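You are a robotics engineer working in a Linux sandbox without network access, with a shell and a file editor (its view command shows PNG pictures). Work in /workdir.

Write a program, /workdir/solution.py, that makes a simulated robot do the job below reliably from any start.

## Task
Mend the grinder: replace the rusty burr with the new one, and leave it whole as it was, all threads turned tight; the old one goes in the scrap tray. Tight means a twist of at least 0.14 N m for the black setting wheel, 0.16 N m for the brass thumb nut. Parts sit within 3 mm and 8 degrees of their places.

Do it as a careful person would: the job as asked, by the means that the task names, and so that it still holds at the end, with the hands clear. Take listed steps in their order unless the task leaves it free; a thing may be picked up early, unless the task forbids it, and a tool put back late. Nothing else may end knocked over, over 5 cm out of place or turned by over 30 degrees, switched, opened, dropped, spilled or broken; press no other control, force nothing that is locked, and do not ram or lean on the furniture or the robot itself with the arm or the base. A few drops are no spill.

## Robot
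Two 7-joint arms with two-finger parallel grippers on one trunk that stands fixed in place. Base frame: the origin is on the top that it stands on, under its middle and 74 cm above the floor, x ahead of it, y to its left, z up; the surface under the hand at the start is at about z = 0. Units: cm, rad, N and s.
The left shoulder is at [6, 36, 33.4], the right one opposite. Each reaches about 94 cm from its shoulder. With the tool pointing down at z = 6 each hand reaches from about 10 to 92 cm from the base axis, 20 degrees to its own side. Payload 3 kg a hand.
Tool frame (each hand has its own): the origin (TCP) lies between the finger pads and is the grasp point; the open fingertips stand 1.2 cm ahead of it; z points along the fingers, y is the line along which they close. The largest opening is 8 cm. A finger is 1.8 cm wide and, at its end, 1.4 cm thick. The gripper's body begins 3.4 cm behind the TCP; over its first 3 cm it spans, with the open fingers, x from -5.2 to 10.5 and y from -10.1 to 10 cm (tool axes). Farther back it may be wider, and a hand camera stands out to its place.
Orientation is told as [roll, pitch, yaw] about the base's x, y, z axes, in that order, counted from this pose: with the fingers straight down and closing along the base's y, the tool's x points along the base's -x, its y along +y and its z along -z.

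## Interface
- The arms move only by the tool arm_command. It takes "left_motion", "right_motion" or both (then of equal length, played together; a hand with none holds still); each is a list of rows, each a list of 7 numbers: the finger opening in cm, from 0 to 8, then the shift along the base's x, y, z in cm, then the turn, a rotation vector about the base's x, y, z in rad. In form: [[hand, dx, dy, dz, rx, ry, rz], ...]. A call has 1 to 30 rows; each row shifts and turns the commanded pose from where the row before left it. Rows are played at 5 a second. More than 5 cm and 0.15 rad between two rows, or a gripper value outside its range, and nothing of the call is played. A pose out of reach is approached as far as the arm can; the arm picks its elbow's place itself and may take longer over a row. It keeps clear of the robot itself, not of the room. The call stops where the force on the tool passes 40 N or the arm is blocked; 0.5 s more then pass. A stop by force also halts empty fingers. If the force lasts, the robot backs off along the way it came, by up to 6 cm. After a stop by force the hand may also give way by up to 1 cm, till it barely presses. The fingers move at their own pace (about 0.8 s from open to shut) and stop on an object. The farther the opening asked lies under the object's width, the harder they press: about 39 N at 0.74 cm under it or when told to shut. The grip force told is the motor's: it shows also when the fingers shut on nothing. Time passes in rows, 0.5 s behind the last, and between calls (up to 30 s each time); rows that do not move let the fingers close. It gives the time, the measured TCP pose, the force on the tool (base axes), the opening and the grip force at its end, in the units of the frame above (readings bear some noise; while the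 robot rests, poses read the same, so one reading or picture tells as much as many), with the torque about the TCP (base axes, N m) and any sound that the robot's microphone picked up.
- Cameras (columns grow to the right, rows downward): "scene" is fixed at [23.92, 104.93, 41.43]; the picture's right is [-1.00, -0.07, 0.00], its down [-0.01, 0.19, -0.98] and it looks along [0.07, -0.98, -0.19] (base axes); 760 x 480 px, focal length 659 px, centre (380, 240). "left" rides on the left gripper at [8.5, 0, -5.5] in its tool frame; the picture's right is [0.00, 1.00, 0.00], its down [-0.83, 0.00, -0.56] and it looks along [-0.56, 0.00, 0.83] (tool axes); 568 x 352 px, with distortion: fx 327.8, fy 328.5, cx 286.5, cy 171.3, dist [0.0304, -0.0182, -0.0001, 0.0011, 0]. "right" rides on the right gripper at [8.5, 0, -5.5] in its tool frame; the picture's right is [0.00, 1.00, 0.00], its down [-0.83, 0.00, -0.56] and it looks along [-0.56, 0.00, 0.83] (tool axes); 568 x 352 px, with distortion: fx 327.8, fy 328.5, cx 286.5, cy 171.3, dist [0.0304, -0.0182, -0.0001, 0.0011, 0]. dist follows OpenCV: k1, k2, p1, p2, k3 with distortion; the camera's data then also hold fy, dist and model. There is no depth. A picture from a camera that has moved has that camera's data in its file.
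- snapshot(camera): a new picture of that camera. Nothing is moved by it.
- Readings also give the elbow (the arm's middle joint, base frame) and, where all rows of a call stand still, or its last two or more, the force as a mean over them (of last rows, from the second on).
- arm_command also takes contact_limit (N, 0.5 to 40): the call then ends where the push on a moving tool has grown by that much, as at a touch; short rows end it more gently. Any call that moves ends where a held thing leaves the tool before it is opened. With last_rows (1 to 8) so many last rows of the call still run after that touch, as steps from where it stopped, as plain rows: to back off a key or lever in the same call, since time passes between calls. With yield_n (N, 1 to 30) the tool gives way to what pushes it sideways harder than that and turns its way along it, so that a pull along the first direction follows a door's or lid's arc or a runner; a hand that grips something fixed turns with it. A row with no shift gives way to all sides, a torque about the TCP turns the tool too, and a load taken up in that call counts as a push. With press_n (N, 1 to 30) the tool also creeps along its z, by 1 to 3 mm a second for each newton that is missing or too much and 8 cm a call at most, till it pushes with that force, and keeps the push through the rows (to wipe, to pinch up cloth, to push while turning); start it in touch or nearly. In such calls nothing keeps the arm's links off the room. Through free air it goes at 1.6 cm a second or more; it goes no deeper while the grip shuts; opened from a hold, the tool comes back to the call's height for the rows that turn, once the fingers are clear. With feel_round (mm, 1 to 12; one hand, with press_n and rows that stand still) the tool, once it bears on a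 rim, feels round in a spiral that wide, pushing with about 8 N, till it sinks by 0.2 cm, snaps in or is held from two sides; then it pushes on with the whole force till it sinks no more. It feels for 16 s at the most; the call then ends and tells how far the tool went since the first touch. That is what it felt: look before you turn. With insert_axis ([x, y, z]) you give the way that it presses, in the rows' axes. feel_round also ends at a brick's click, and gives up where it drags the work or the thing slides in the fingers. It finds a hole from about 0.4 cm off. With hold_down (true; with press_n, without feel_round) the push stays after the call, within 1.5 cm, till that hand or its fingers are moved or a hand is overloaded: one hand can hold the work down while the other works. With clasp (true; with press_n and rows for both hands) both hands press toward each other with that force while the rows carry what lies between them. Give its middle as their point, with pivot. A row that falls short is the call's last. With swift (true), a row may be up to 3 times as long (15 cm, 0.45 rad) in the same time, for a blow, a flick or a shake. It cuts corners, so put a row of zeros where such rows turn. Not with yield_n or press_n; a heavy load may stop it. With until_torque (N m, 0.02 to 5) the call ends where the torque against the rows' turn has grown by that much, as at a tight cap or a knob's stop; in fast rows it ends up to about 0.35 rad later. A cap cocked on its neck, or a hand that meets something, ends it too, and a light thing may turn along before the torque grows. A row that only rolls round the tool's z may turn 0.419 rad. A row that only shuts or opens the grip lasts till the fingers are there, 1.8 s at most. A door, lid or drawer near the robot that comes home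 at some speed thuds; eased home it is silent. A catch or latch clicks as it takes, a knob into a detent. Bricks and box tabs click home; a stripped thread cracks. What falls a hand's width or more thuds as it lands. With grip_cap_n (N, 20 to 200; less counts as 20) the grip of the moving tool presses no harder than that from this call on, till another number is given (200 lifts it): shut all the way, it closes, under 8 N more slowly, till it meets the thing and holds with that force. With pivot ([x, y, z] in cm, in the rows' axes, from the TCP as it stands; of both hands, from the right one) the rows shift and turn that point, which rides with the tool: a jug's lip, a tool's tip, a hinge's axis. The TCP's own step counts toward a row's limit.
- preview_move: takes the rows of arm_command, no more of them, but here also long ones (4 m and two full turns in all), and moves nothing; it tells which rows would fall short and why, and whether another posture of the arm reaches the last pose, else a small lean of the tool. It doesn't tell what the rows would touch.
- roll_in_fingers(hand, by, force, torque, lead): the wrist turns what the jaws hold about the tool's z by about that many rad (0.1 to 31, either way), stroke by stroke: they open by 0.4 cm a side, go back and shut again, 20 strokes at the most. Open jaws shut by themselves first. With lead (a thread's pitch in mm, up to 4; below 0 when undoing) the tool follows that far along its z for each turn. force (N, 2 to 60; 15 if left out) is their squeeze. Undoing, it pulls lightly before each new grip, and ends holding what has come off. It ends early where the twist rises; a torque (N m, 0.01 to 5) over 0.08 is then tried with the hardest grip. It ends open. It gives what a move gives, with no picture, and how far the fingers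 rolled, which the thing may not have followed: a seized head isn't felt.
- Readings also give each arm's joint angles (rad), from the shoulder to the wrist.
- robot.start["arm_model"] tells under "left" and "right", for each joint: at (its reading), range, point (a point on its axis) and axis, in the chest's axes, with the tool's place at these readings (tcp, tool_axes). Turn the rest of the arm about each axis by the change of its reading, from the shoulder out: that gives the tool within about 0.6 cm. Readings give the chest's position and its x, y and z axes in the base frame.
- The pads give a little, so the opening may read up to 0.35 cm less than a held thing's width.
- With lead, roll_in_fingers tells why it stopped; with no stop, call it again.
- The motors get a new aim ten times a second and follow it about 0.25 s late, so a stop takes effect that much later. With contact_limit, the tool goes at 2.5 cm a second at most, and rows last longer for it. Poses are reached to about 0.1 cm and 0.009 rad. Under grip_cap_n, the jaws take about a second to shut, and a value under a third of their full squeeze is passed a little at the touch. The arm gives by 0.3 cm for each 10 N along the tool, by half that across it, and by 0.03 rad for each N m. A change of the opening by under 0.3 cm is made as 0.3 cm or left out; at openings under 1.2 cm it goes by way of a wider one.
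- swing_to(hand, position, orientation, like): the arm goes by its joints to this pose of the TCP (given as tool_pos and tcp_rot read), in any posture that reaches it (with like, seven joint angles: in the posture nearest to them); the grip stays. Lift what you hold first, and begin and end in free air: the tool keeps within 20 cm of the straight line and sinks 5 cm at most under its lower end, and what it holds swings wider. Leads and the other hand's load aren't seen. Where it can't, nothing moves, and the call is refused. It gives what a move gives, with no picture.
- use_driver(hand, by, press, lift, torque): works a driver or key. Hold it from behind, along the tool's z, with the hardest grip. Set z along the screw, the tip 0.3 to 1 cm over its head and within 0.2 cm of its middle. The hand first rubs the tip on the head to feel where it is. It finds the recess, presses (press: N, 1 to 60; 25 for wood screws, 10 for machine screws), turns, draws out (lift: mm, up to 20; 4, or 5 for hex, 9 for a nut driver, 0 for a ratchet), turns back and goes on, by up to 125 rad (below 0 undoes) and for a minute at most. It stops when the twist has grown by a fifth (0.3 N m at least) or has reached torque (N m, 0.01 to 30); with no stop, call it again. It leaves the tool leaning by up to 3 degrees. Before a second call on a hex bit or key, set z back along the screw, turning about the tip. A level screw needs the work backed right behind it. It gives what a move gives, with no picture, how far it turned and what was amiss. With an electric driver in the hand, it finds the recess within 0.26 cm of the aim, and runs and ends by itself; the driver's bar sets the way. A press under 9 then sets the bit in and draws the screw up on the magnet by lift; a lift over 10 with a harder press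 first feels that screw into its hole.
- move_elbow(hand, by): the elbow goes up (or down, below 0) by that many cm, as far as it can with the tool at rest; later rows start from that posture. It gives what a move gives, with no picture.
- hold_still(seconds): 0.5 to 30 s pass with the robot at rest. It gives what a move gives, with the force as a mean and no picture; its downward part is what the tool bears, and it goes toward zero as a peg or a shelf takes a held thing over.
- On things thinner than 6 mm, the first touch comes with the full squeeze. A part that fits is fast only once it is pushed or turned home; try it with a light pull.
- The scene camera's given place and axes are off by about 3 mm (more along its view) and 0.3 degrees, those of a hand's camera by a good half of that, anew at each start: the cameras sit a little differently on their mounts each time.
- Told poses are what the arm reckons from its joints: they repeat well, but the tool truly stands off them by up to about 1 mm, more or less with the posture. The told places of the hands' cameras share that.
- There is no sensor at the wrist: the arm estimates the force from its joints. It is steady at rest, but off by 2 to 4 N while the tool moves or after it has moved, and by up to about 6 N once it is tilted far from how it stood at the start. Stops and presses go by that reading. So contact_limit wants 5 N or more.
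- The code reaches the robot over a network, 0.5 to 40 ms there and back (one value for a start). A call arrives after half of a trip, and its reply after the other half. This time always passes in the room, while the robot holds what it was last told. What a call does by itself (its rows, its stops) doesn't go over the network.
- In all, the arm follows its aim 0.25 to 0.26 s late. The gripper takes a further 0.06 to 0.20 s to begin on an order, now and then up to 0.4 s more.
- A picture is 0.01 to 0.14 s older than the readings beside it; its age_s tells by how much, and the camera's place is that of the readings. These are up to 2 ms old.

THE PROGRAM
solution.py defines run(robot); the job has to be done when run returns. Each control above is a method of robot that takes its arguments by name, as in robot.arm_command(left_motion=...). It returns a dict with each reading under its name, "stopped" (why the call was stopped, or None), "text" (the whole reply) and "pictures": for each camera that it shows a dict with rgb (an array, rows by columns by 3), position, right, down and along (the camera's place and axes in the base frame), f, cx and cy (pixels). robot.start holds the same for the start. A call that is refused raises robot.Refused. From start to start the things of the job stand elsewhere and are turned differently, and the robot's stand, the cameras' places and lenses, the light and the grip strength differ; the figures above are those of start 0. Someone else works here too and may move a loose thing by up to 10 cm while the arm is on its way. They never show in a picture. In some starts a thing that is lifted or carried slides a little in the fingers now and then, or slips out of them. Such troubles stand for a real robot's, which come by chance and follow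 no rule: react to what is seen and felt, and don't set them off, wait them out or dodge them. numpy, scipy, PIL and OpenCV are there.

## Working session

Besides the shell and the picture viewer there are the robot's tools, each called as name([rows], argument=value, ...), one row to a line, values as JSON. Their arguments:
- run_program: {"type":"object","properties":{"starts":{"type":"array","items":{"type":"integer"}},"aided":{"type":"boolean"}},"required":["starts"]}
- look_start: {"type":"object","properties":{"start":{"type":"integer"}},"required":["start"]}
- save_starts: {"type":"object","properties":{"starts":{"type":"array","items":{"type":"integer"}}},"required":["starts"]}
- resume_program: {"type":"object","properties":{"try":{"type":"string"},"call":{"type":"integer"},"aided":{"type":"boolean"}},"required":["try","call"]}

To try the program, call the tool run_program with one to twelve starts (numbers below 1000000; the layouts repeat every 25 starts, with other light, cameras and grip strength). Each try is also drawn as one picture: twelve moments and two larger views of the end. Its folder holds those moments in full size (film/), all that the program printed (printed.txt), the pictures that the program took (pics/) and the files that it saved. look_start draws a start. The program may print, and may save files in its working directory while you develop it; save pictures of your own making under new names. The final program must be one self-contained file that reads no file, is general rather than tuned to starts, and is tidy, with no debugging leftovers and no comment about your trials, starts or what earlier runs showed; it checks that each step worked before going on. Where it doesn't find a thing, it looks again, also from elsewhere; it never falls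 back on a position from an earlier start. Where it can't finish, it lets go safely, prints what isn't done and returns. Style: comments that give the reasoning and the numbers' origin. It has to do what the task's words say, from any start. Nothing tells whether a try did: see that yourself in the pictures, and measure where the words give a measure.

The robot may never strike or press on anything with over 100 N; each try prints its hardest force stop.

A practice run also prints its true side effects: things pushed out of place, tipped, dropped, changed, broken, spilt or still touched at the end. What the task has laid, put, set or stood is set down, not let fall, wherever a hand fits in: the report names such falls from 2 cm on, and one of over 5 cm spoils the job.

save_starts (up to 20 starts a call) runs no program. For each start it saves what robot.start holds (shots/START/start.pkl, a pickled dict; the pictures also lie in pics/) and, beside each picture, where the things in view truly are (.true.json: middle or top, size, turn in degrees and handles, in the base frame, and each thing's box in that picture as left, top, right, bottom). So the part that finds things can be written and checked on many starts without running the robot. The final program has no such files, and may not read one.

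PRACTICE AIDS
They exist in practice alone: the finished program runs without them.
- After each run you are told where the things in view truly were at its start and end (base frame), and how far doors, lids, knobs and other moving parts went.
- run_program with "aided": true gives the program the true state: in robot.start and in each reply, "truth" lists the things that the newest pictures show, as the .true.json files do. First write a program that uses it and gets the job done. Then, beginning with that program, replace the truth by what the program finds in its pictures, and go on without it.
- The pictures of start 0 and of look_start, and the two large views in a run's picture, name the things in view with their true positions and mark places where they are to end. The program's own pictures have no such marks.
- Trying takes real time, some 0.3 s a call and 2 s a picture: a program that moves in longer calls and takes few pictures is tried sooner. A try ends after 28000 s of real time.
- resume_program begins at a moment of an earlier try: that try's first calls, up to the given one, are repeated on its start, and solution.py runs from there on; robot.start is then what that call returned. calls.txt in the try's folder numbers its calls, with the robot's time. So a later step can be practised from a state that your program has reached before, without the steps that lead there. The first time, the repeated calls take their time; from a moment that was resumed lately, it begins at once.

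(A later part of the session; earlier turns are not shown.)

```bash
cd /workdir; ls; ls dev dev/src runs | head -120; wc -l dev/src/* dev/*.py
```

```text
__pycache__
dev
pics
runs
shots
solution.py
start0
summary.txt
v
dev:
aid.py
base0.py
build.sh
e1.py
e10.py
e11.py
e12.py
e13.py
e14.py
e15.py
e2.py
e3.py
e4.py
e5.py
e6.py
e7.py
e8.py
e9.py
mock.py
mont.py
src
survey_only.py

dev/src:
a_head.py
b_shapes.py
c_vision.py
d_arm.py
e_job.py

runs:
003_start0
004_start0
005_start0
006_start0
007_start0
008_start0
009_start0
010_start0
011_start0
012_start0
013_start1
013_start10
013_start13
013_start2
013_start4
013_start6
014_start0
015_start0
016_start0
017_start0
018_start0
019_start0
020_start25
020_start26
020_start28
020_start30
020_start33
020_start35
020_start38
020_start39
020_start42
020_start44
020_start45
020_start49
   48 dev/src/a_head.py
   84 dev/src/b_shapes.py
   23 dev/src/c_vision.py
  276 dev/src/d_arm.py
  500 dev/src/e_job.py
  114 dev/aid.py
   51 dev/base0.py
   17 dev/e1.py
   24 dev/e10.py
   26 dev/e11.py
   23 dev/e12.py
   23 dev/e13.py
   13 dev/e14.py
   13 dev/e15.py
   12 dev/e2.py
    9 dev/e3.py
   21 dev/e4.py
   27 dev/e5.py
   30 dev/e6.py
   15 dev/e7.py
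   16 dev/e8.py
   29 dev/e9.py
   77 dev/mock.py
   16 dev/mont.py
   11 dev/survey_only.py
 1498 total
```

```bash
cd /workdir; cat dev/src/a_head.py dev/src/b_shapes.py dev/src/c_vision.py dev/src/d_arm.py
```

```text
"""Mend the spice grinder: change its rusty burr for the new one.

From the top down the shaft carries a thumb nut, the crank, the setting wheel, the hopper and
the burr.  They are taken off in that order and stood on the table, the rusty burr goes into
the scrap tray, and the stack is built up again on the new burr and screwed tight.

Lengths are in cm, angles in rad, forces in N and twists in N m, all in the base frame.
"""
from dataclasses import dataclass

import cv2
import numpy as np
from scipy import ndimage
from scipy.spatial.transform import Rotation

UP = np.array([0.0, 0.0, 1.0])
TURN = 2 * np.pi


class Stuck(Exception):
    """The job cannot go on."""


class Lost(Exception):
    """A part is not where it should be: in the fingers, or at its last known place."""


def turn_about(axis, angle):
    return Rotation.from_rotvec(np.asarray(axis, float) * angle).as_matrix()


def heading(angle):
    return np.array([np.cos(angle), np.sin(angle), 0.0])


def wrap(angle, period=TURN):
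    return (angle + period / 2) % period - period / 2


def unit(vector):
    return vector / max(np.linalg.norm(vector), 1e-9)


def apart(a, b):
    """Distance between two points as seen from above."""
    return float(np.hypot(a[0] - b[0], a[1] - b[1]))


def lathe(profile, x=0.0):
    angles = np.arange(24) * TURN / 24
    return np.array([[x + r * np.cos(a), r * np.sin(a), z] for r, z in profile for a in angles])


def block(x0, x1, half, z0, z1):
    xs = np.linspace(x0, x1, int(x1 - x0) + 2)
    ys = np.linspace(-half, half, int(2 * half) + 2)
    rim = [(x, y) for x in xs for y in (-half, half)] + [(x, y) for x in (x0, x1) for y in ys]
    return np.array([[x, y, z] for z in np.linspace(z0, z1, int((z1 - z0) / 2) + 2) for x, y in rim])


class Shape:
    def __init__(self, *pieces):
        self.pieces = pieces
        self.cloud = np.vstack(pieces)


SHAFT_TOP = 16.6
BODY = Shape(block(-6, 6, 6, 0, 1.5), block(-5, 5, 5, 1.5, 6.5), block(-5.5, 5.5, 5.5, 6.5, 7.1),
             lathe([(0.4, z) for z in np.linspace(7.1, SHAFT_TOP, 8)]))
TRAY = Shape(block(-5.5, 5.5, 5.5, 0, 2.2), block(-5.2, 5.2, 5.2, 0, 2.2))
BOARD = Shape(block(-5, 5, 5, 0, 0.9))
NUT = Shape(lathe([(1.25, 0), (1.25, 1.1), (1.0, 1.45), (0.5, 1.66)]))
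WHEEL = Shape(lathe([(1.55, 0), (1.55, 1.3)]))
BURR = Shape(lathe([(1.5, 0), (1.65, 0.4), (1.6, 1.0), (1.3, 1.9), (0.95, 2.6)]))
HOPPER = Shape(lathe([(2.3, 0), (2.3, 1.6), (2.3, 3.2)]), lathe([(2.3, 3.2), (2.85, 4.6), (2.85, 5.9)]))
CRANK = Shape(lathe([(1.03, 0), (1.03, 1.3)]), block(0, 7.7, 0.6, 0.3, 0.7),
              lathe([(0.7, 0.8), (1.2, 2.5), (0.6, 4.0)], 7.05))
RUSTY = BURR


@dataclass(eq=False)
class Thing:
    name: str
    shape: Shape
    place: np.ndarray = None
    turn: np.ndarray = None

    @property
    def yaw(self):
        return float(np.arctan2(self.turn[1, 0], self.turn[0, 0]))

    def stand(self, place, yaw=0.0):
        self.place, self.turn = np.array(place, float), turn_about(UP, yaw)

    def world(self, points):
        return self.place + points @ self.turn.T


@dataclass(eq=False)
class Part(Thing):
    seat: float = 0.0
    grip: float = 0.0
    width: float = 0.0
    opening: float = 0.0
    lean: float = 0.0
    holds: tuple = ()
    pitch: float = 0.0
    entry: float = 0.0
    tight: float = 0.0
    squeeze: float = 40.0
    mounted: bool = True
    seat_yaw: float = 0.0
    in_hand: tuple = None

    def hold(self, arm):
        self.in_hand = (self.place - arm.tcp) @ arm.turn, arm.turn.T @ self.turn

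    def follow(self, arm):
        self.place, self.turn = arm.tcp + arm.turn @ self.in_hand[0], arm.turn @ self.in_hand[1]


def make_parts():
    leaning = np.radians(44)
    behind = np.radians([0, 8, -8, 15, -15])
    return (Part('thumb nut', NUT, seat=15.6, grip=1.3, width=2.42, opening=4.4, pitch=0.08, entry=0.5, tight=0.16),
            Part('crank', CRANK, seat=14.3, grip=1.35, width=2.05, opening=4.0, holds=(*behind, *(np.pi + behind[::-1]))),
            Part('setting wheel', WHEEL, seat=13.0, grip=1.35, width=3.08, opening=5.0, pitch=0.125, entry=0.52, tight=0.14, squeeze=30.0),
            Part('hopper', HOPPER, seat=7.1, grip=6.5, width=5.7, opening=7.7, holds=tuple(np.arange(36) * TURN / 36)),
            Part('rusty burr', RUSTY, seat=7.7, grip=1.75, width=3.3, opening=5.0, lean=leaning),
            Part('new burr', BURR, seat=7.7, grip=1.8, width=3.3, opening=5.0, lean=leaning, mounted=False))


class Table:
    """Which cells of the table top are free, on a grid of 1 cm."""

    CORNER = np.array([-12.0, -66.0])
    SIZE = (92, 133)

    def __init__(self):
        self.cells = self.CORNER + np.stack(np.indices(self.SIZE), axis=-1)
        self.set_free(np.ones(self.SIZE, bool))

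    def set_free(self, free):
        self.gaps = ndimage.distance_transform_edt(free)
        heights = np.minimum(2.5 * (ndimage.distance_transform_edt(~free) - 0.5), 28)
        keep = ~free & ((heights < 28) | (self.cells % 3 == 0).all(-1))
        self.walls = np.column_stack([self.cells[keep], heights[keep]])

    def spots(self):
        return self.cells[::2, ::2].reshape(-1, 2)

    def gap(self, points):
        return ndimage.map_coordinates(self.gaps, (points - self.CORNER).T, order=1)


# ------------------------------------------------------------------------------------------------
# Arms
# ------------------------------------------------------------------------------------------------

TOOL_DOWN = np.diag([-1.0, 1.0, -1.0])  # the tool's axes at roll = pitch = yaw = 0
ROW_TURN = 0.14  # a row may turn 0.15 rad ...
ROW_ROLL = 0.418  # ... or 0.419 rad if it only rolls about the tool's z
CALL_ROWS = 30


@dataclass
class Pose:
    """A pose of the tool.  Its fingers always close along a level line.

    yaw is the heading of the side that faces away from the camera; it counts on past a half
    turn, as the wrist does.  lean tips the gripper's body toward that side and so lifts the camera.
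    """
    tcp: np.ndarray
    yaw: float
    lean: float = 0.0

    @property
    def turn(self):
        return turn_about(UP, self.yaw) @ turn_about([0, 1, 0], self.lean) @ TOOL_DOWN

    def shifted(self, shift):
        return Pose(self.tcp + shift, self.yaw, self.lean)

    def at_height(self, z):
        return self.shifted((z - self.tcp[2]) * UP)


class Arm:
    """One arm: its readings, what it can reach, and its moves."""

    def __init__(self, robot, side):
        self.robot, self.side = robot, side
        self.outward = 1.0 if side == 'left' else -1.0
        self.reply = robot.start
        self.load = None  # the part in the fingers
        self.opening = min(self.reading('width'), 8.0)
        model = robot.start['arm_model'][side]
        shoulder, elbow, wrist = np.array(model['point'])[[0, 3, 4]]
        tool_z = self.turn[:, 2]
        self.shoulder = shoulder + robot.start['chest position']
        self.upper_arm = np.linalg.norm(elbow - shoulder)
        self.forearm = np.linalg.norm(wrist - elbow)
        self.kink = np.arccos(abs(unit(wrist - elbow) @ model['axis'][4]))  # of joint 5's axis
        self.hand_length = (model['tcp'] - wrist) @ tool_z
        self.wrist_offset = np.linalg.norm(np.cross(model['tcp'] - wrist, tool_z))
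        self.roll_middle = np.mean(model['range'][6])
        self.roll_span = np.ptp(model['range'][6]) / 2
        self.resume()

    def reading(self, name):
        return self.reply[f'{self.side}_{name}']

    @property
    def tcp(self):
        return np.array(self.reading('tool_pos'))

    @property
    def turn(self):
        return Rotation.from_euler('xyz', self.reading('tcp_rot')).as_matrix() @ TOOL_DOWN

    def resume(self):
        """Count on from the measured pose, as the robot does after a stop."""
        self.aim = self.tcp, self.turn
        x, y, z = self.turn.T
        yaw = np.arctan2(-y[0], y[1])
        self.pose = self.make_pose(self.tcp, yaw, np.arctan2(x[2], -z[2]))

    def bearing(self, point):
        return np.arctan2(point[1] - self.shoulder[1], point[0] - self.shoulder[0])

    def middle_yaw(self, point):
        """The yaw that has joint 7 in the middle of its range."""
        return self.bearing(point) + self.outward * self.roll_middle

    def make_pose(self, tcp, yaw, lean=0.0):
        """The pose with its yaw counted the way round that the wrist can get there."""
        middle = self.middle_yaw(tcp)
        return Pose(np.array(tcp, float), middle + wrap(yaw - middle), lean)

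    def posture(self, pose):
        """Elbow, wrist and flange with the elbow up, and the least slack of the joints (rad).

        The wrist's centre lies beside the tool's axis, toward the forearm, and the forearm's
        direction follows from the wrist's centre; a few rounds settle both.
        """
        x, _, z = pose.turn.T
        flange = pose.tcp - self.hand_length * z
        along = heading(self.bearing(flange))
        for _ in range(6):
            beside = unit(along - (along @ z) * z)
            wrist = flange - self.wrist_offset * beside
            span = np.linalg.norm(wrist - self.shoulder)
            corner = (span ** 2 + self.forearm ** 2 - self.upper_arm ** 2) / (2 * span * self.forearm)
            slope = np.arcsin((wrist[2] - self.shoulder[2]) / span) - np.arccos(np.clip(corner, -1, 1))
            out = heading(self.bearing(wrist))
            along = np.cos(slope - self.kink) * out + np.sin(slope - self.kink) * UP
        elbow = wrist - self.forearm * (np.cos(slope) * out + np.sin(slope) * UP)
        roll = -self.outward * np.arctan2(np.cross(beside, -x) @ z, -beside @ x)
        bend = np.arccos(np.clip(along @ z, -1, 1))
        slack = min(self.roll_span - abs(wrap(roll - self.roll_middle)),
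                    bend - 0.2, 2.9 - bend,  # joint 6: a straight wrist is singular
                    (span - 21) / 10,  # the elbow's stop, at about 20 cm from the shoulder
                    (self.upper_arm + self.forearm - 0.7 - span) / 6)  # stretched out
        return np.array([elbow, wrist, flange]), slack

    def line(self, goal, step):
        """Poses on the straight way from the last asked pose to the goal."""
        start = self.pose
        swing = np.hypot(goal.yaw - start.yaw, goal.lean - start.lean)
        count = int(max(np.linalg.norm(goal.tcp - start.tcp) / step, swing / ROW_TURN)) + 1
        return [Pose(start.tcp + k * (goal.tcp - start.tcp), start.yaw + k * (goal.yaw - start.yaw),
                     start.lean + k * (goal.lean - start.lean))
                for k in np.arange(1, count + 1) / count]

    def arc(self, start, goal, step=4.0):
        """Poses on a curve round the shoulder; unlike a line it never cuts in toward the arm."""
        a, b = (np.array([apart(p.tcp, self.shoulder), self.bearing(p.tcp), p.tcp[2], p.yaw, p.lean])
                for p in (start, goal))
        length = np.linalg.norm((b - a)[:3] * [1, max(a[0], b[0]), 1])
        count = int(max(length / step, np.linalg.norm((b - a)[3:]) / ROW_TURN)) + 1
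        foot = self.shoulder * [1, 1, 0]
        return [Pose(foot + reach * heading(bearing) + z * UP, yaw, lean)
                for reach, bearing, z, yaw, lean in np.linspace(a, b, count + 1)[1:]]

    def rows(self, poses):
        """Rows through the poses, rounded as the robot rounds them, and the aim they end at."""
        (tcp, turn), rows = self.aim, []
        for pose in poses:
            shift = np.round(pose.tcp - tcp, 2)
            swing = np.round(Rotation.from_matrix(pose.turn @ turn.T).as_rotvec(), 3)
            tcp, turn = tcp + shift, turn_about(swing, 1) @ turn
            rows.append([self.opening, *shift, *swing])
        return rows, (tcp, turn)

    def can_play(self, poses):
        """Ask the robot whether it could follow the poses; it knows its own body best."""
        poses = poses[::-(len(poses) // CALL_ROWS + 1)][::-1]
        reply = self.robot.preview_move(**{f'{self.side}_motion': np.array(self.rows(poses)[0]).tolist()})
        return f'{self.side} hand would fall short' not in reply

    def command(self, rows, **options):
        """Play rows; True if they ran to their end.  Raises Lost if the load has gone."""
        self.reply = self.robot.arm_command(**{f'{self.side}_motion': np.array(rows, float).tolist()}, **options)
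        stopped = self.reply['stopped']
        if stopped or 'press_n' in options:
            self.resume()
        if self.load and self.reading('width') < self.load.width / 2:
            lost, self.load = self.load, None
            raise Lost(f'the {lost.name} slipped out of the fingers')
        return not stopped

    def play(self, poses, **options):
        for first in range(0, len(poses), CALL_ROWS):
            batch = poses[first:first + CALL_ROWS]
            rows, self.aim = self.rows(batch)
            self.pose = batch[-1]
            if not self.command(rows, **options):
                return False
        return True

    def move(self, goal, step=3.0, **options):
        return self.play(self.line(goal, step), **options)

    def shift(self, by, step=3.0, **options):
        return self.move(self.pose.shifted(by), step, **options)

    def settle(self, goal):
        """Go to a pose close by, and trim off the millimetre by which the arm may miss it."""
        self.move(goal, 1.0)
        for _ in range(2):
            miss = goal.tcp - self.tcp
            if np.linalg.norm(miss[:2]) < 0.025 and abs(miss[2]) < 0.06:
                break
            self.shift(miss)

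    def open(self, opening):
        self.load, self.opening = None, opening
        self.command([[opening] + [0] * 6])

    def shut(self, squeeze):
        """Shut the fingers with at most that force; gives the width of what they hold."""
        self.opening = 0.0
        self.command([[0] * 7], grip_cap_n=squeeze)
        return self.reading('width')

    def roll(self, yaw, rise=0.0):
        """Roll the upright tool about its own axis to a yaw, in the longest rows allowed."""
        count = int(abs(yaw - self.pose.yaw) / ROW_ROLL) + 1
        turns = np.diff(np.round(np.linspace(0, yaw - self.pose.yaw, count + 1), 3))
        rises = np.diff(np.round(np.linspace(0, rise, count + 1), 2))
        self.aim = self.aim[0] + rises.sum() * UP, turn_about(UP, turns.sum()) @ self.aim[1]
        self.pose = Pose(self.pose.tcp + rises.sum() * UP, self.pose.yaw + turns.sum())
        return self.command([[self.opening, 0, 0, dz, 0, 0, a] for dz, a in zip(rises, turns)])

    def feel_down(self, reach, force):
        """Press the load down and feel round in a spiral (reach in mm) till it finds its hole."""
        self.command([[0] * 7] * 2, press_n=force, feel_round=reach, insert_axis=[0, 0, -1])


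def hand_boxes(opening):
    """The gripper as boxes in the tool's axes: rows of (lower corner, upper corner)."""
    gap = opening / 2
    boxes = [[(-2.1, -10.2, -5.0), (2.1, 10.2, -3.4)],  # the palm's narrow front
             [(-3.2, -10.4, -10.5), (3.2, 10.4, -4.8)],  # its body
             [(-5.2, -3.0, -10.0), (-3.0, 3.0, -4.3)],  # the box on its back
             [(7.0, -2.5, -9.0), (10.6, 2.5, -3.6)],  # the camera
             [(3.0, -2.5, -11.5), (9.5, 2.5, -6.5)]]  # the camera's bracket
    for side in (-1, 1):
        for thick, z0, z1 in ((1.4, -1.0, 1.2), (2.7, -3.4, -1.0)):  # a finger's end and its root
            y0, y1 = sorted([side * gap, side * (gap + thick)])
            boxes.append([(-0.95, y0, z0), (0.95, y1, z1)])
    return np.array(boxes)


def trunk_balls(arms):
    """The robot's post and the arms' bases as balls: rows of (x, y, z, radius)."""
    balls = [(0, 0, 3, 5.2), (1.5, 0, 9, 5), (-6, 0, 10, 5)]
    balls += [(-0.23 * (z - 10), 0, z, 3.2) for z in range(14, 80, 4)]
    for arm in arms:
        x, y, top = arm.shoulder
        balls += [(x, y, 2, 9), (x - 9, y, 2, 9), (x, y, 10, 7), (x, y, 17, 6.5), (x, y, 24, 7.5)]
        side = heading(arm.bearing(arm.tcp) + np.pi / 2)
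        balls += [(*(arm.shoulder + k * side), 7) for k in (-6.5, 0, 6.5)]
    return np.array(balls, float)


class Room:
    """How much room one arm has at a pose, among balls that stand for all else."""

    CORNERS = np.array([(i, j, k) for i in (-1, 1) for j in (-1, 1) for k in (-1, 1)])
    PLENTY = 4.0

    def __init__(self, arm, balls, opening, load=None):
        """load is the cloud of a carried part in the tool's axes."""
        boxes = hand_boxes(opening)
        self.lowest = (boxes.mean(1)[:, None] + self.CORNERS * np.ptp(boxes, axis=1)[:, None] / 2).reshape(-1, 3)
        if load is not None:
            boxes = np.vstack([boxes, [[load.min(0), load.max(0)]]])
        self.arm, self.balls = arm, balls
        self.middles, self.halves = boxes.mean(1), np.ptp(boxes, axis=1) / 2

    def clearance(self, pose):
        """The least gap to anything, in cm; below zero if the pose is out of reach."""
        (elbow, wrist, flange), slack = self.arm.posture(pose)
        turn = pose.turn
        if slack < 0.1 or pose.tcp[2] + (self.lowest @ turn[2]).min() < -0.05:
            return -1.0
        centres, radii = self.balls[:, :3], self.balls[:, 3]
        gaps = [self.PLENTY]
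        near = np.linalg.norm(centres - pose.tcp, axis=1) - radii < 21
        if near.any():
            local = (centres[near] - pose.tcp) @ turn
            outside = np.maximum(np.abs(local[:, None] - self.middles) - self.halves, 0)
            gaps.append((np.linalg.norm(outside, axis=2).min(1) - radii[near]).min())
        z = turn[:, 2]
        for a, b, thick in ((pose.tcp - 15 * z, flange - 4 * z, 5.5), (flange, wrist, 6.0), (wrist, elbow, 6.0)):
            share = np.clip((centres - a) @ (b - a) / ((b - a) @ (b - a)), 0, 1)
            gaps.append((np.linalg.norm(centres - a - share[:, None] * (b - a), axis=1) - radii).min() - thick)
        return min(gaps)

    def merit(self, pose):
        """Rates a pose to work at, coming from above: room counts first, then slack in the joints."""
        gap = self.clearance(pose)
        for rise in (4, 8):
            if gap > 0.2:
                gap = min(gap, self.clearance(pose.shifted(rise * UP)))
        if gap <= 0.2:
            return -np.inf
        return 2 * np.sqrt(gap) + 3 * min(self.arm.posture(pose)[1], 0.6)
```

```bash
cd /workdir; cat dev/src/e_job.py
```

```text
# ------------------------------------------------------------------------------------------------
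# The job
# ------------------------------------------------------------------------------------------------

HIGH = 46.0  # the hands start at up to this height, so the room is free there
YAWS = np.arange(24) * TURN / 24
STRAIGHT_DOWN = np.radians(34)  # the lean at which a hand's camera looks straight down
TRIES = 8  # for bringing one part to one place


class Job:
    def __init__(self, robot):
        self.robot = robot
        self.arms = [Arm(robot, 'left'), Arm(robot, 'right')]
        self.grinder, self.tray, self.board = Thing('grinder', BODY), Thing('scrap tray', TRAY), Thing('board', BOARD)
        self.parts = make_parts()
        self.nut, self.crank, self.wheel, self.hopper, self.rusty, self.new = self.parts
        self.table = Table()
        self.working = None  # the arm that is out over the table
        self.mechanic = None  # the arm that works on the stack from above

    def steps(self):
        stack = [self.nut, self.crank, self.wheel, self.hopper]
        yield 'find the things', self.survey
        for part in stack:
            yield f'take off the {part.name}', lambda part=part: self.bring(part, self.table_poses)
        yield 'put the rusty burr in the tray', lambda: self.bring(self.rusty, self.tray_poses)
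        for part in [self.new] + stack[::-1]:
            yield f'put on the {part.name}', lambda part=part: self.bring(part, self.shaft_poses)
            if part.pitch:
                yield f'tighten the {part.name}', lambda part=part: self.screw_down(part)
        yield 'check the work', self.check

    # -- where things are

    def stack(self):
        return [self.grinder] + [part for part in self.parts if part.mounted]

    def restack(self):
        for part in self.stack()[1:]:
            part.stand(self.grinder.place + part.seat * UP, self.grinder.yaw + part.seat_yaw)

    def room(self, arm, opening, skip=()):
        things = [self.grinder, self.tray, self.board, *self.parts]
        clouds = [t.world(t.shape.cloud) for t in things if t.place is not None and t not in (*skip, arm.load)]
        points = np.vstack(clouds + [self.table.walls])
        balls = np.vstack([np.pad(points, ((0, 0), (0, 1))), trunk_balls(self.arms)])
        load = arm.load and arm.load.in_hand[0] + arm.load.shape.cloud @ arm.load.in_hand[1].T
        return Room(arm, balls, opening, load)

    # -- moving about

    def travel(self, arm, goal):
        """Go up, across and down to the goal, as low as there is room; False if there is no way."""
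        room = self.room(arm, arm.load.width if arm.load else arm.opening)
        start = arm.pose
        low = max(start.tcp[2], goal.tcp[2])
        sweep = arm.bearing(goal.tcp) - arm.bearing(start.tcp)
        clear_of_post = arm.shoulder + 42 * heading(arm.bearing((start.tcp + goal.tcp) / 2) / 2)
        detours = [[], [Pose(goal.tcp, start.yaw + sweep, start.lean)], [Pose(start.tcp, goal.yaw - sweep, goal.lean)],
                   [Pose(clear_of_post, (start.yaw + goal.yaw) / 2)]]
        refusals = 0
        for z in np.arange(low, max(low, HIGH) + 0.1, 3.0):
            for detour in detours:
                corners = [pose.at_height(z) for pose in (start, *detour, goal)]
                hops = list(zip(corners, corners[1:]))
                if any(room.clearance(pose) < 0.9 for a, b in hops for pose in arm.arc(a, b, 2.0)):
                    continue
                legs = [arm.arc(start, corners[0])] + [arm.arc(a, b) for a, b in hops] + [arm.arc(corners[-1], goal)]
                if z > low and any(room.clearance(pose) < 0.2 for pose in legs[-1]):
                    return False
                if not arm.can_play(sum(legs, [])):
                    refusals += 1
                    if refusals == 6:
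                        return False
                    continue
                for leg in legs:
                    if np.linalg.norm(leg[-1].tcp - arm.pose.tcp) + abs(leg[-1].yaw - arm.pose.yaw) + abs(leg[-1].lean - arm.pose.lean) < 0.01:
                        continue
                    if not arm.play(leg):
                        raise Lost(f'the {arm.side} arm met something on its way')
                return True
        return False

    def travel_to_best(self, arm, poses, rise):
        """Go to above the first of the poses that can be reached, and give that pose."""
        for pose in poses[:8]:
            above = pose.at_height(rise(pose.tcp[2]))
            if self.travel(arm, above) and arm.can_play(arm.line(pose, 3.0)):
                return pose
        raise Stuck(f'the {arm.side} arm finds no way there')

    def swing(self, arm, stations):
        """Take an empty hand through (bearing in degrees to its own side, reach) stations, high up."""
        for degrees, reach in stations:
            bearing = arm.outward * np.radians(degrees)
            tcp = arm.shoulder * [1, 1, 0] + reach * heading(bearing) + (HIGH + 2) * UP
            if not self.travel(arm, Pose(tcp, bearing)):
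                raise Stuck(f'the {arm.side} arm cannot swing round')

    def rest(self, arm):
        """Swing an arm aside, folded, and unfold it there: that takes shoulder and elbow out of the way."""
        self.swing(arm, [(-15, 30), (112, 30), (112, 44)])

    def use(self, arm):
        if arm is not self.working:
            self.rest(self.working)
            self.swing(arm, [(112, 30), (-15, 30)])
            self.working = arm

    # -- choosing how to hold and where to put

    @staticmethod
    def ranked(arm, rated):
        """The usable ones of (merit, pose) pairs, best first; less turning of the wrist breaks ties."""
        rated = [(merit - 0.15 * abs(pose.yaw - arm.pose.yaw), pose) for merit, pose in rated if merit > -np.inf]
        return [pose for _, pose in sorted(rated, key=lambda pair: -pair[0])]

    def stroke(self, arm, part):
        """The longest range of yaws through which the hand can turn a threaded part."""
        room = self.room(arm, part.opening, self.stack())
        tcp = self.grinder.place + (part.seat + part.grip) * UP
        yaws = arm.middle_yaw(tcp) + np.linspace(-2.5, 2.5, 51)
        runs, count = ndimage.label([room.clearance(Pose(tcp, yaw)) > 1.0 for yaw in yaws])
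        if not count:
            raise Stuck(f'there is no room to turn the {part.name}')
        return yaws[runs == np.argmax(np.bincount(runs)[1:]) + 1][[0, -1]]

    def grasps(self, arm, part, lean, goal):
        """Poses at which to grip a part so that it can go on to the goal, best first."""
        tcp = part.place + part.grip * UP
        if part.mounted and part.pitch:
            return [Pose(tcp, yaw) for yaw in np.linspace(*self.stroke(arm, part), 5)]
        room = self.room(arm, part.opening, self.stack() if part.mounted else [part])
        shaft_room = self.room(arm, part.opening, self.stack() + [part])
        rated = []
        for hold in part.holds or YAWS:
            pose = arm.make_pose(tcp, part.yaw - hold, lean)
            merit = room.merit(pose)
            if part.holds and goal == self.shaft_poses and merit > -np.inf:
                merit = min(merit, shaft_room.merit(self.seated(arm, part, lean, hold)))
            if part is self.crank:  # best squarely across the bar, with the knob away from the camera
                merit -= 4 * abs(wrap(hold, np.pi)) + 3 * (np.cos(hold) < 0)
            rated.append((merit, pose))
        return self.ranked(arm, rated)

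    def seated(self, arm, part, lean, hold):
        """The pose in which the hand holds a part on the shaft, turned by hold against its yaw."""
        tcp = self.grinder.place + (part.seat + part.entry + part.grip) * UP
        return arm.make_pose(tcp, self.grinder.yaw + part.seat_yaw - hold, lean)

    def shaft_poses(self, arm, part, lean):
        room = self.room(arm, part.opening, self.stack() + [part])
        holds = [part.yaw - arm.pose.yaw] if part.holds and arm.load else part.holds or YAWS
        poses = [self.seated(arm, part, lean, hold) for hold in holds]
        return self.ranked(arm, [(room.merit(pose), pose) for pose in poses])

    def tray_poses(self, arm, part, lean):
        room = self.room(arm, part.width + 1, [part])
        rated = []
        for yaw in self.tray.yaw + YAWS:
            # A leaning hand is low at its back, which has to stay outside the tray's rim.
            tcp = self.tray.place + 2.0 * np.sin(lean) / np.sin(part.lean) * heading(yaw) + (0.4 + part.grip) * UP
            pose = arm.make_pose(tcp, yaw, lean)
            rated.append((room.merit(pose), pose))
        return self.ranked(arm, rated)

    def table_poses(self, arm, part, lean, heir=None):
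        """Poses that stand a part on free table near the grinder, in easy reach of the heir too."""
        spots = self.table.spots()
        away = lambda point: np.hypot(*(spots - point[:2]).T)
        score = 0.5 * np.minimum(self.table.gap(spots), 14) - 0.3 * away(self.grinder.place)
        usable = (away(self.grinder.place) > 16.5) & (self.table.gap(spots) > 6)
        for user in {arm, heir or arm}:
            usable &= (away(user.shoulder) > 30) & (away(user.shoulder) < 70)
            score -= 0.3 * np.maximum(np.abs(away(user.shoulder) - 50) - 12, 0)
        others = [(other.world(other.shape.cloud.mean(0)), np.ptp(other.shape.cloud[:, 0]) / 2)
                  for other in (self.tray, self.board, *self.parts)
                  if other is not part and other not in self.stack() and other.place is not None]
        for middle, radius in others + [((0, 0), 7)] + [(user.shoulder, 9) for user in self.arms]:
            usable &= away(middle) > radius + 6
            score += 0.4 * np.minimum(away(middle) - radius, 11)
        room = self.room(arm, part.opening, [part])
        rated = []
        for index in np.argsort(-np.where(usable, score, -np.inf))[:min(usable.sum(), 40):2]:
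            for yaw in YAWS[::2]:
                pose = arm.make_pose([*spots[index], part.grip], yaw, lean)
                knob = pose.tcp + 7 * heading(yaw + part.yaw - arm.pose.yaw)
                if part is not self.crank or self.table.gap(knob[None, :2])[0] > 4:
                    rated.append((room.merit(pose) + score[index], pose))
        return self.ranked(arm, rated)

    def choose(self, part, goal):
        """The arm that takes a part on, its lean, and where it can put it.

        If no arm reaches both the part and the goal, one stands it down for the other.
        """
        burr = part.lean > 0
        # The palm would meet the shaft's top, so a burr goes on and off it in a leaning hand.
        lean = part.lean if part.mounted or goal == self.shaft_poses else 0.0
        first = self.working if burr else self.mechanic
        arms = sorted(self.arms, key=lambda arm: arm is not first)
        able = arms if burr or not (part.mounted or goal == self.shaft_poses) else arms[:1]
        for arm in able:
            if self.grasps(arm, part, lean, goal) and goal(arm, part, lean):
                return arm, lean, goal
        lean = part.lean if part.mounted else 0.0
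        for arm, heir in (arms, arms[::-1]):
            if self.grasps(arm, part, lean, None):
                return arm, lean, lambda *how: self.table_poses(*how, heir if burr else self.mechanic)
        raise Stuck(f'no hand can get at the {part.name}')

    # -- taking and putting

    def bring(self, part, goal):
        """Take a part from wherever it is to the goal, starting afresh when something is amiss."""
        for _ in range(TRIES):
            try:
                arm, lean, target = self.choose(part, goal)
                self.use(arm)
                self.take(arm, part, lean, target)
                if target == self.shaft_poses:
                    self.put_on_shaft(arm, part)
                else:
                    self.set_down(arm, part, target)
                if target == goal:
                    return
            except Lost as trouble:
                print(f'{trouble}; looking again')
                self.recover(part)
        raise Stuck(f'the {part.name} did not get there in {TRIES} tries')

    def recover(self, part):
        arm = self.working
        if arm.load:
            self.draw_off(arm)
            self.set_down(arm, part, self.table_poses)
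        else:
            arm.open(max(arm.opening, part.opening))
            arm.shift(max(6.0, SHAFT_TOP + 4 - arm.tcp[2]) * UP)
        self.search(part)

    def reach_for(self, arm, part, grasps):
        """Bring the open fingers round a part.  It may be moved at any time, so look till the last."""
        arm.open(part.opening)
        watched = self.grinder if part.mounted else part
        grasp = self.travel_to_best(arm, grasps, lambda z: max(z + 4, SHAFT_TOP + 4.2) if part.mounted else z + 6)
        place, yaw = part.place, part.yaw
        for rise in (arm.pose.tcp[2] - grasp.tcp[2], 0.0):
            if not rise and not arm.move(pose, 0.5, contact_limit=8):
                raise Lost(f'the fingers met something on their way to the {part.name}')
            self.see(arm, watched)
            swing = wrap(part.yaw - yaw) if part.holds else 0.0
            if apart(place, part.place) > 1.0 or abs(swing) > 0.2:
                raise Lost(f'the {part.name} has moved')
            pose = Pose(np.append(part.place[:2], grasp.tcp[2]), grasp.yaw + swing, grasp.lean)
            if rise:
                arm.move(pose.shifted(rise * UP))
        arm.settle(pose)

    def take(self, arm, part, lean, goal):
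        self.reach_for(arm, part, self.grasps(arm, part, lean, goal))
        if part.mounted and part.pitch:
            self.unscrew(arm, part)
        elif abs(arm.shut(40) - part.width) > 0.35:  # the pads give by that much at most
            raise Lost(f'the fingers did not shut on the {part.name}')
        arm.load = part
        part.hold(arm)
        if part.mounted:
            part.mounted = False
            self.draw_off(arm)
        else:
            arm.shift(3 * UP)
        part.follow(arm)

    def draw_off(self, arm):
        """Lift the load till it is clear of the shaft, gently, for the grinder stands loose."""
        arm.load.follow(arm)
        rise = SHAFT_TOP + 1.3 - arm.load.place[2]
        if rise <= 0 or apart(arm.load.place, self.grinder.place) > 2:
            return
        top = arm.pose.shifted(rise * UP)
        for _ in range(4):
            if arm.move(top, 0.5, contact_limit=10):
                return
            arm.shift(-0.2 * UP)
        raise Stuck(f'the {arm.load.name} sticks on the shaft')

    def set_down(self, arm, part, goal):
        lean = arm.pose.lean
        pose = self.travel_to_best(arm, goal(arm, part, lean), lambda z: z + 5)
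        if goal == self.tray_poses:
            place = self.tray.place
            self.see(arm, self.tray)
            if apart(place, self.tray.place) > 1.0:
                pose = self.travel_to_best(arm, goal(arm, part, lean), lambda z: z + 5)
        arm.move(pose.shifted(1.2 * UP))
        # Go down by feel, as the part may have slid; a stop well above the floor is tried again.
        for _ in range(2):
            arm.move(pose.shifted(-0.5 * UP), 0.2, contact_limit=6)
            if arm.tcp[2] < pose.tcp[2] + 0.4:
                break
        part.follow(arm)
        part.stand(np.append(part.place[:2], pose.tcp[2] - part.grip), part.yaw)
        arm.open(part.width + 1.0)
        arm.shift(6 * UP)
        self.see(arm, part)

    def put_on_shaft(self, arm, part):
        lean = arm.pose.lean
        above = lambda z: SHAFT_TOP + 1.3 + part.grip
        self.travel_to_best(arm, self.shaft_poses(arm, part, lean), above)
        for _ in range(3):
            self.line_up(arm, part)
            if self.push_home(arm, part):
                break
            self.draw_off(arm)
        else:
            raise Lost(f'the {part.name} does not go on the shaft')
        arm.open(part.width + 1.0)
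        part.mounted = True
        self.restack()
        if not part.pitch:
            arm.move(arm.pose.at_height(SHAFT_TOP + 4.2), 1.0)

    def line_up(self, arm, part):
        """Hold the load's hole 0.5 cm over the shaft, judging both in the same picture."""
        for gap in (0.9, 0.5):
            self.see_load(arm, part)
            miss = self.grinder.place + (SHAFT_TOP + gap) * UP - part.place
            swing = wrap(self.grinder.yaw + part.seat_yaw - part.yaw) if part.holds else 0.0
            if np.linalg.norm(miss) > 2.0:
                raise Lost('the grinder has moved')
            arm.settle(Pose(arm.tcp + miss, arm.pose.yaw + swing, arm.pose.lean))

    def push_home(self, arm, part):
        """Lower the load along the shaft by feel; True once it is at its height."""
        part.follow(arm)
        home = arm.tcp[2] - (part.place[2] - self.grinder.place[2] - part.seat - part.entry)
        tip = home + SHAFT_TOP - part.seat - part.entry
        for _ in range(4):
            # Short rows where it may touch, at the tip and at its seat: a stop comes 0.25 s late.
            heights = [arm.pose.tcp[2]]
            while heights[-1] > home - 0.35:
                heights.append(heights[-1] - (0.4 if home + 0.9 < heights[-1] < tip - 0.5 else 0.15))
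            arm.play([arm.pose.at_height(z) for z in heights], contact_limit=6)
            if arm.tcp[2] < home + 0.3:
                return True
            arm.feel_down(3 if part.lean else 2, 6)
            if arm.tcp[2] < home + 0.15:
                return True
        return False

    # -- threads

    def turning_range(self, arm, part):
        """The yaws between which the open hand, now round the part, can really roll."""
        ends = []
        for end in self.stroke(arm, part):
            while abs(end - arm.pose.yaw) > 0.2 and not arm.can_play(arm.line(Pose(arm.pose.tcp, end), 3.0)):
                end -= 0.2 * np.sign(end - arm.pose.yaw)
            ends.append(end)
        if ends[1] - ends[0] < 0.8:
            raise Stuck(f'there is no room to turn the {part.name}')
        return ends

    def unscrew(self, arm, part):
        """Turn a part off its thread, stroke by stroke, and end holding it."""
        first, last = self.turning_range(arm, part)
        thread = part.entry / part.pitch * TURN
        base, turned = arm.pose.tcp[2], 0.0
        height = lambda angle: base + part.entry * min(angle / thread, 1.0)
        while turned < 2 * thread:
            arm.open(part.width + 1.0)
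            arm.roll(first)
            if abs(arm.shut(40) - part.width) > 0.35:
                raise Lost(f'the fingers did not shut on the {part.name}')
            turned += last - first
            arm.roll(last, height(turned) - arm.pose.tcp[2])
            if turned > thread:
                # A 0.3 cm pull meets 7 N or more while the thread holds (the arm's give), else none.
                pull, z = arm.reading('ft_force')[2], arm.tcp[2]
                arm.shift(0.3 * UP)
                if pull - arm.reading('ft_force')[2] < 4.5 and arm.tcp[2] > z + 0.15:
                    part.place = np.append(part.place[:2], arm.tcp[2] - part.grip)
                    return
                arm.shift(-0.3 * UP)
        raise Stuck(f'the {part.name} does not come off its thread')

    def twist(self, arm, part, angle, squeeze, drop=0.0):
        """Turn a part on by an angle and give the twist at the end.

        The arm's estimate of the twist is off by up to 0.2 N m, but by the same amount as long as
        it rests; so the reading after the fingers have let go is taken from the one before.
        """
        if abs(arm.shut(squeeze) - part.width) > 0.35:
            raise Lost(f'the fingers did not shut on the {part.name}')
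        arm.roll(arm.pose.yaw - angle, -drop)
        loaded = arm.reading('moment')[2]
        arm.open(part.width + 1.0)
        return loaded - arm.reading('moment')[2]

    def screw_down(self, part):
        arm = self.mechanic
        self.see(arm, self.grinder)
        top = self.grinder.place + (part.seat + part.entry + part.grip) * UP
        arm.settle(Pose(top, arm.pose.yaw))
        last, first = self.turning_range(arm, part)
        thread = part.entry / part.pitch * TURN
        turned, squeeze, twists = 0.0, part.squeeze, []
        while True:
            # Long strokes till a turn and a half before the seat, then short ones to feel it.
            seated = len(twists) > 0
            angle = 0.25 if seated else max(min(thread - 1.5 * TURN - turned, first - last), min(1.2, first - last))
            if arm.pose.yaw - angle < last - 0.01:
                arm.roll(first)
            turned += angle
            drop = arm.pose.tcp[2] - (top[2] - part.entry * min(turned / thread + 0.1, 1.0))
            twist = self.twist(arm, part, angle, squeeze, drop)
            if seated or twist > 0.11:
                twists.append(twist)
            if len(twists) == 4 and max(twists[1:]) < 0.1:
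                twists = []  # a false alarm: it runs freely again
            if sum(value > 1.5 * part.tight for value in twists) >= 2 or len(twists) > 14:
                break
            if len(twists) > 6:
                squeeze = 60.0
            if turned > 2 * thread and not twists:
                raise Stuck(f'the {part.name} does not take its thread')
        arm.move(arm.pose.at_height(SHAFT_TOP + 4.2), 1.0)
        print(f'{part.name}: {turned / TURN:.1f} turns, twists', np.round(twists, 2))
        if max(twists) < 1.2 * part.tight:
            raise Stuck(f'the fingers slip on the {part.name} before it is tight')

    # -- looking

    def spread_out(self):
        """Raise both hands and bring each to its own side, the one with the freer way first."""
        for arm in self.arms:
            arm.opening = 8.0
            arm.move(arm.pose.at_height(HIGH))
        for arm in sorted(self.arms, key=lambda arm: -arm.outward * arm.tcp[1]):
            arm.play(arm.arc(arm.pose, Pose(np.array([30, arm.outward * 24, HIGH]), arm.outward * 0.15, 0.17)))

    def survey(self):
        self.spread_out()
        views = []
        for arm in self.arms:
            views.append(self.look(arm))
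            arm.move(Pose(np.array([26, arm.outward * 15, 40.0]), 0.0, STRAIGHT_DOWN), 4.0)
            views.append(self.look(arm))
        self.read_survey(views)
        # Turning the hand needs the arm half stretched, so the one farther from the grinder works on it.
        self.mechanic = min(self.arms, key=lambda arm: abs(apart(arm.shoulder, self.grinder.place) - 56))
        for arm in self.arms:
            if arm is not self.mechanic:
                self.rest(arm)
        self.working = self.mechanic
        self.calibrate(self.mechanic)

    def calibrate(self, arm):
        first, last = self.stroke(arm, self.nut)
        views = []
        for z, share in ((27, 0.75), (27, 0.25), (21, 1.0), (21, 0.5), (21, 0.0)):
            if self.travel(arm, Pose(self.grinder.place + z * UP, first + share * (last - first))):
                views.append(self.look(arm))
        self.read_calibration(arm, views)

    def check(self):
        arm = self.mechanic
        self.use(arm)
        arm.open(8.0)
        arm.shift(5 * UP)
        self.see(arm, self.grinder)

    def let_go(self):
        """Leave things safe: stand down whatever is held, and lift the hands clear."""
        for arm in self.arms:
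            try:
                if arm.load:
                    self.draw_off(arm)
                    self.set_down(arm, arm.load, self.table_poses)
            except (Lost, Stuck):
                pass
            arm.open(max(arm.opening, arm.reading('width') + 1.0) if arm.reading('width') < 7 else 8.0)
            if arm.tcp[2] < 25:
                arm.move(arm.pose.at_height(25.0))


def run(robot):
    job = Job(robot)
    steps = list(job.steps())
    for done, (_, step) in enumerate(steps):
        try:
            step()
        except (Lost, Stuck, robot.Refused) as trouble:
            job.let_go()
            print(f'Stopped: {trouble}.  Not done: ' + '; '.join(name for name, _ in steps[done:]) + '.')
            return
    print('The grinder is mended.')
```

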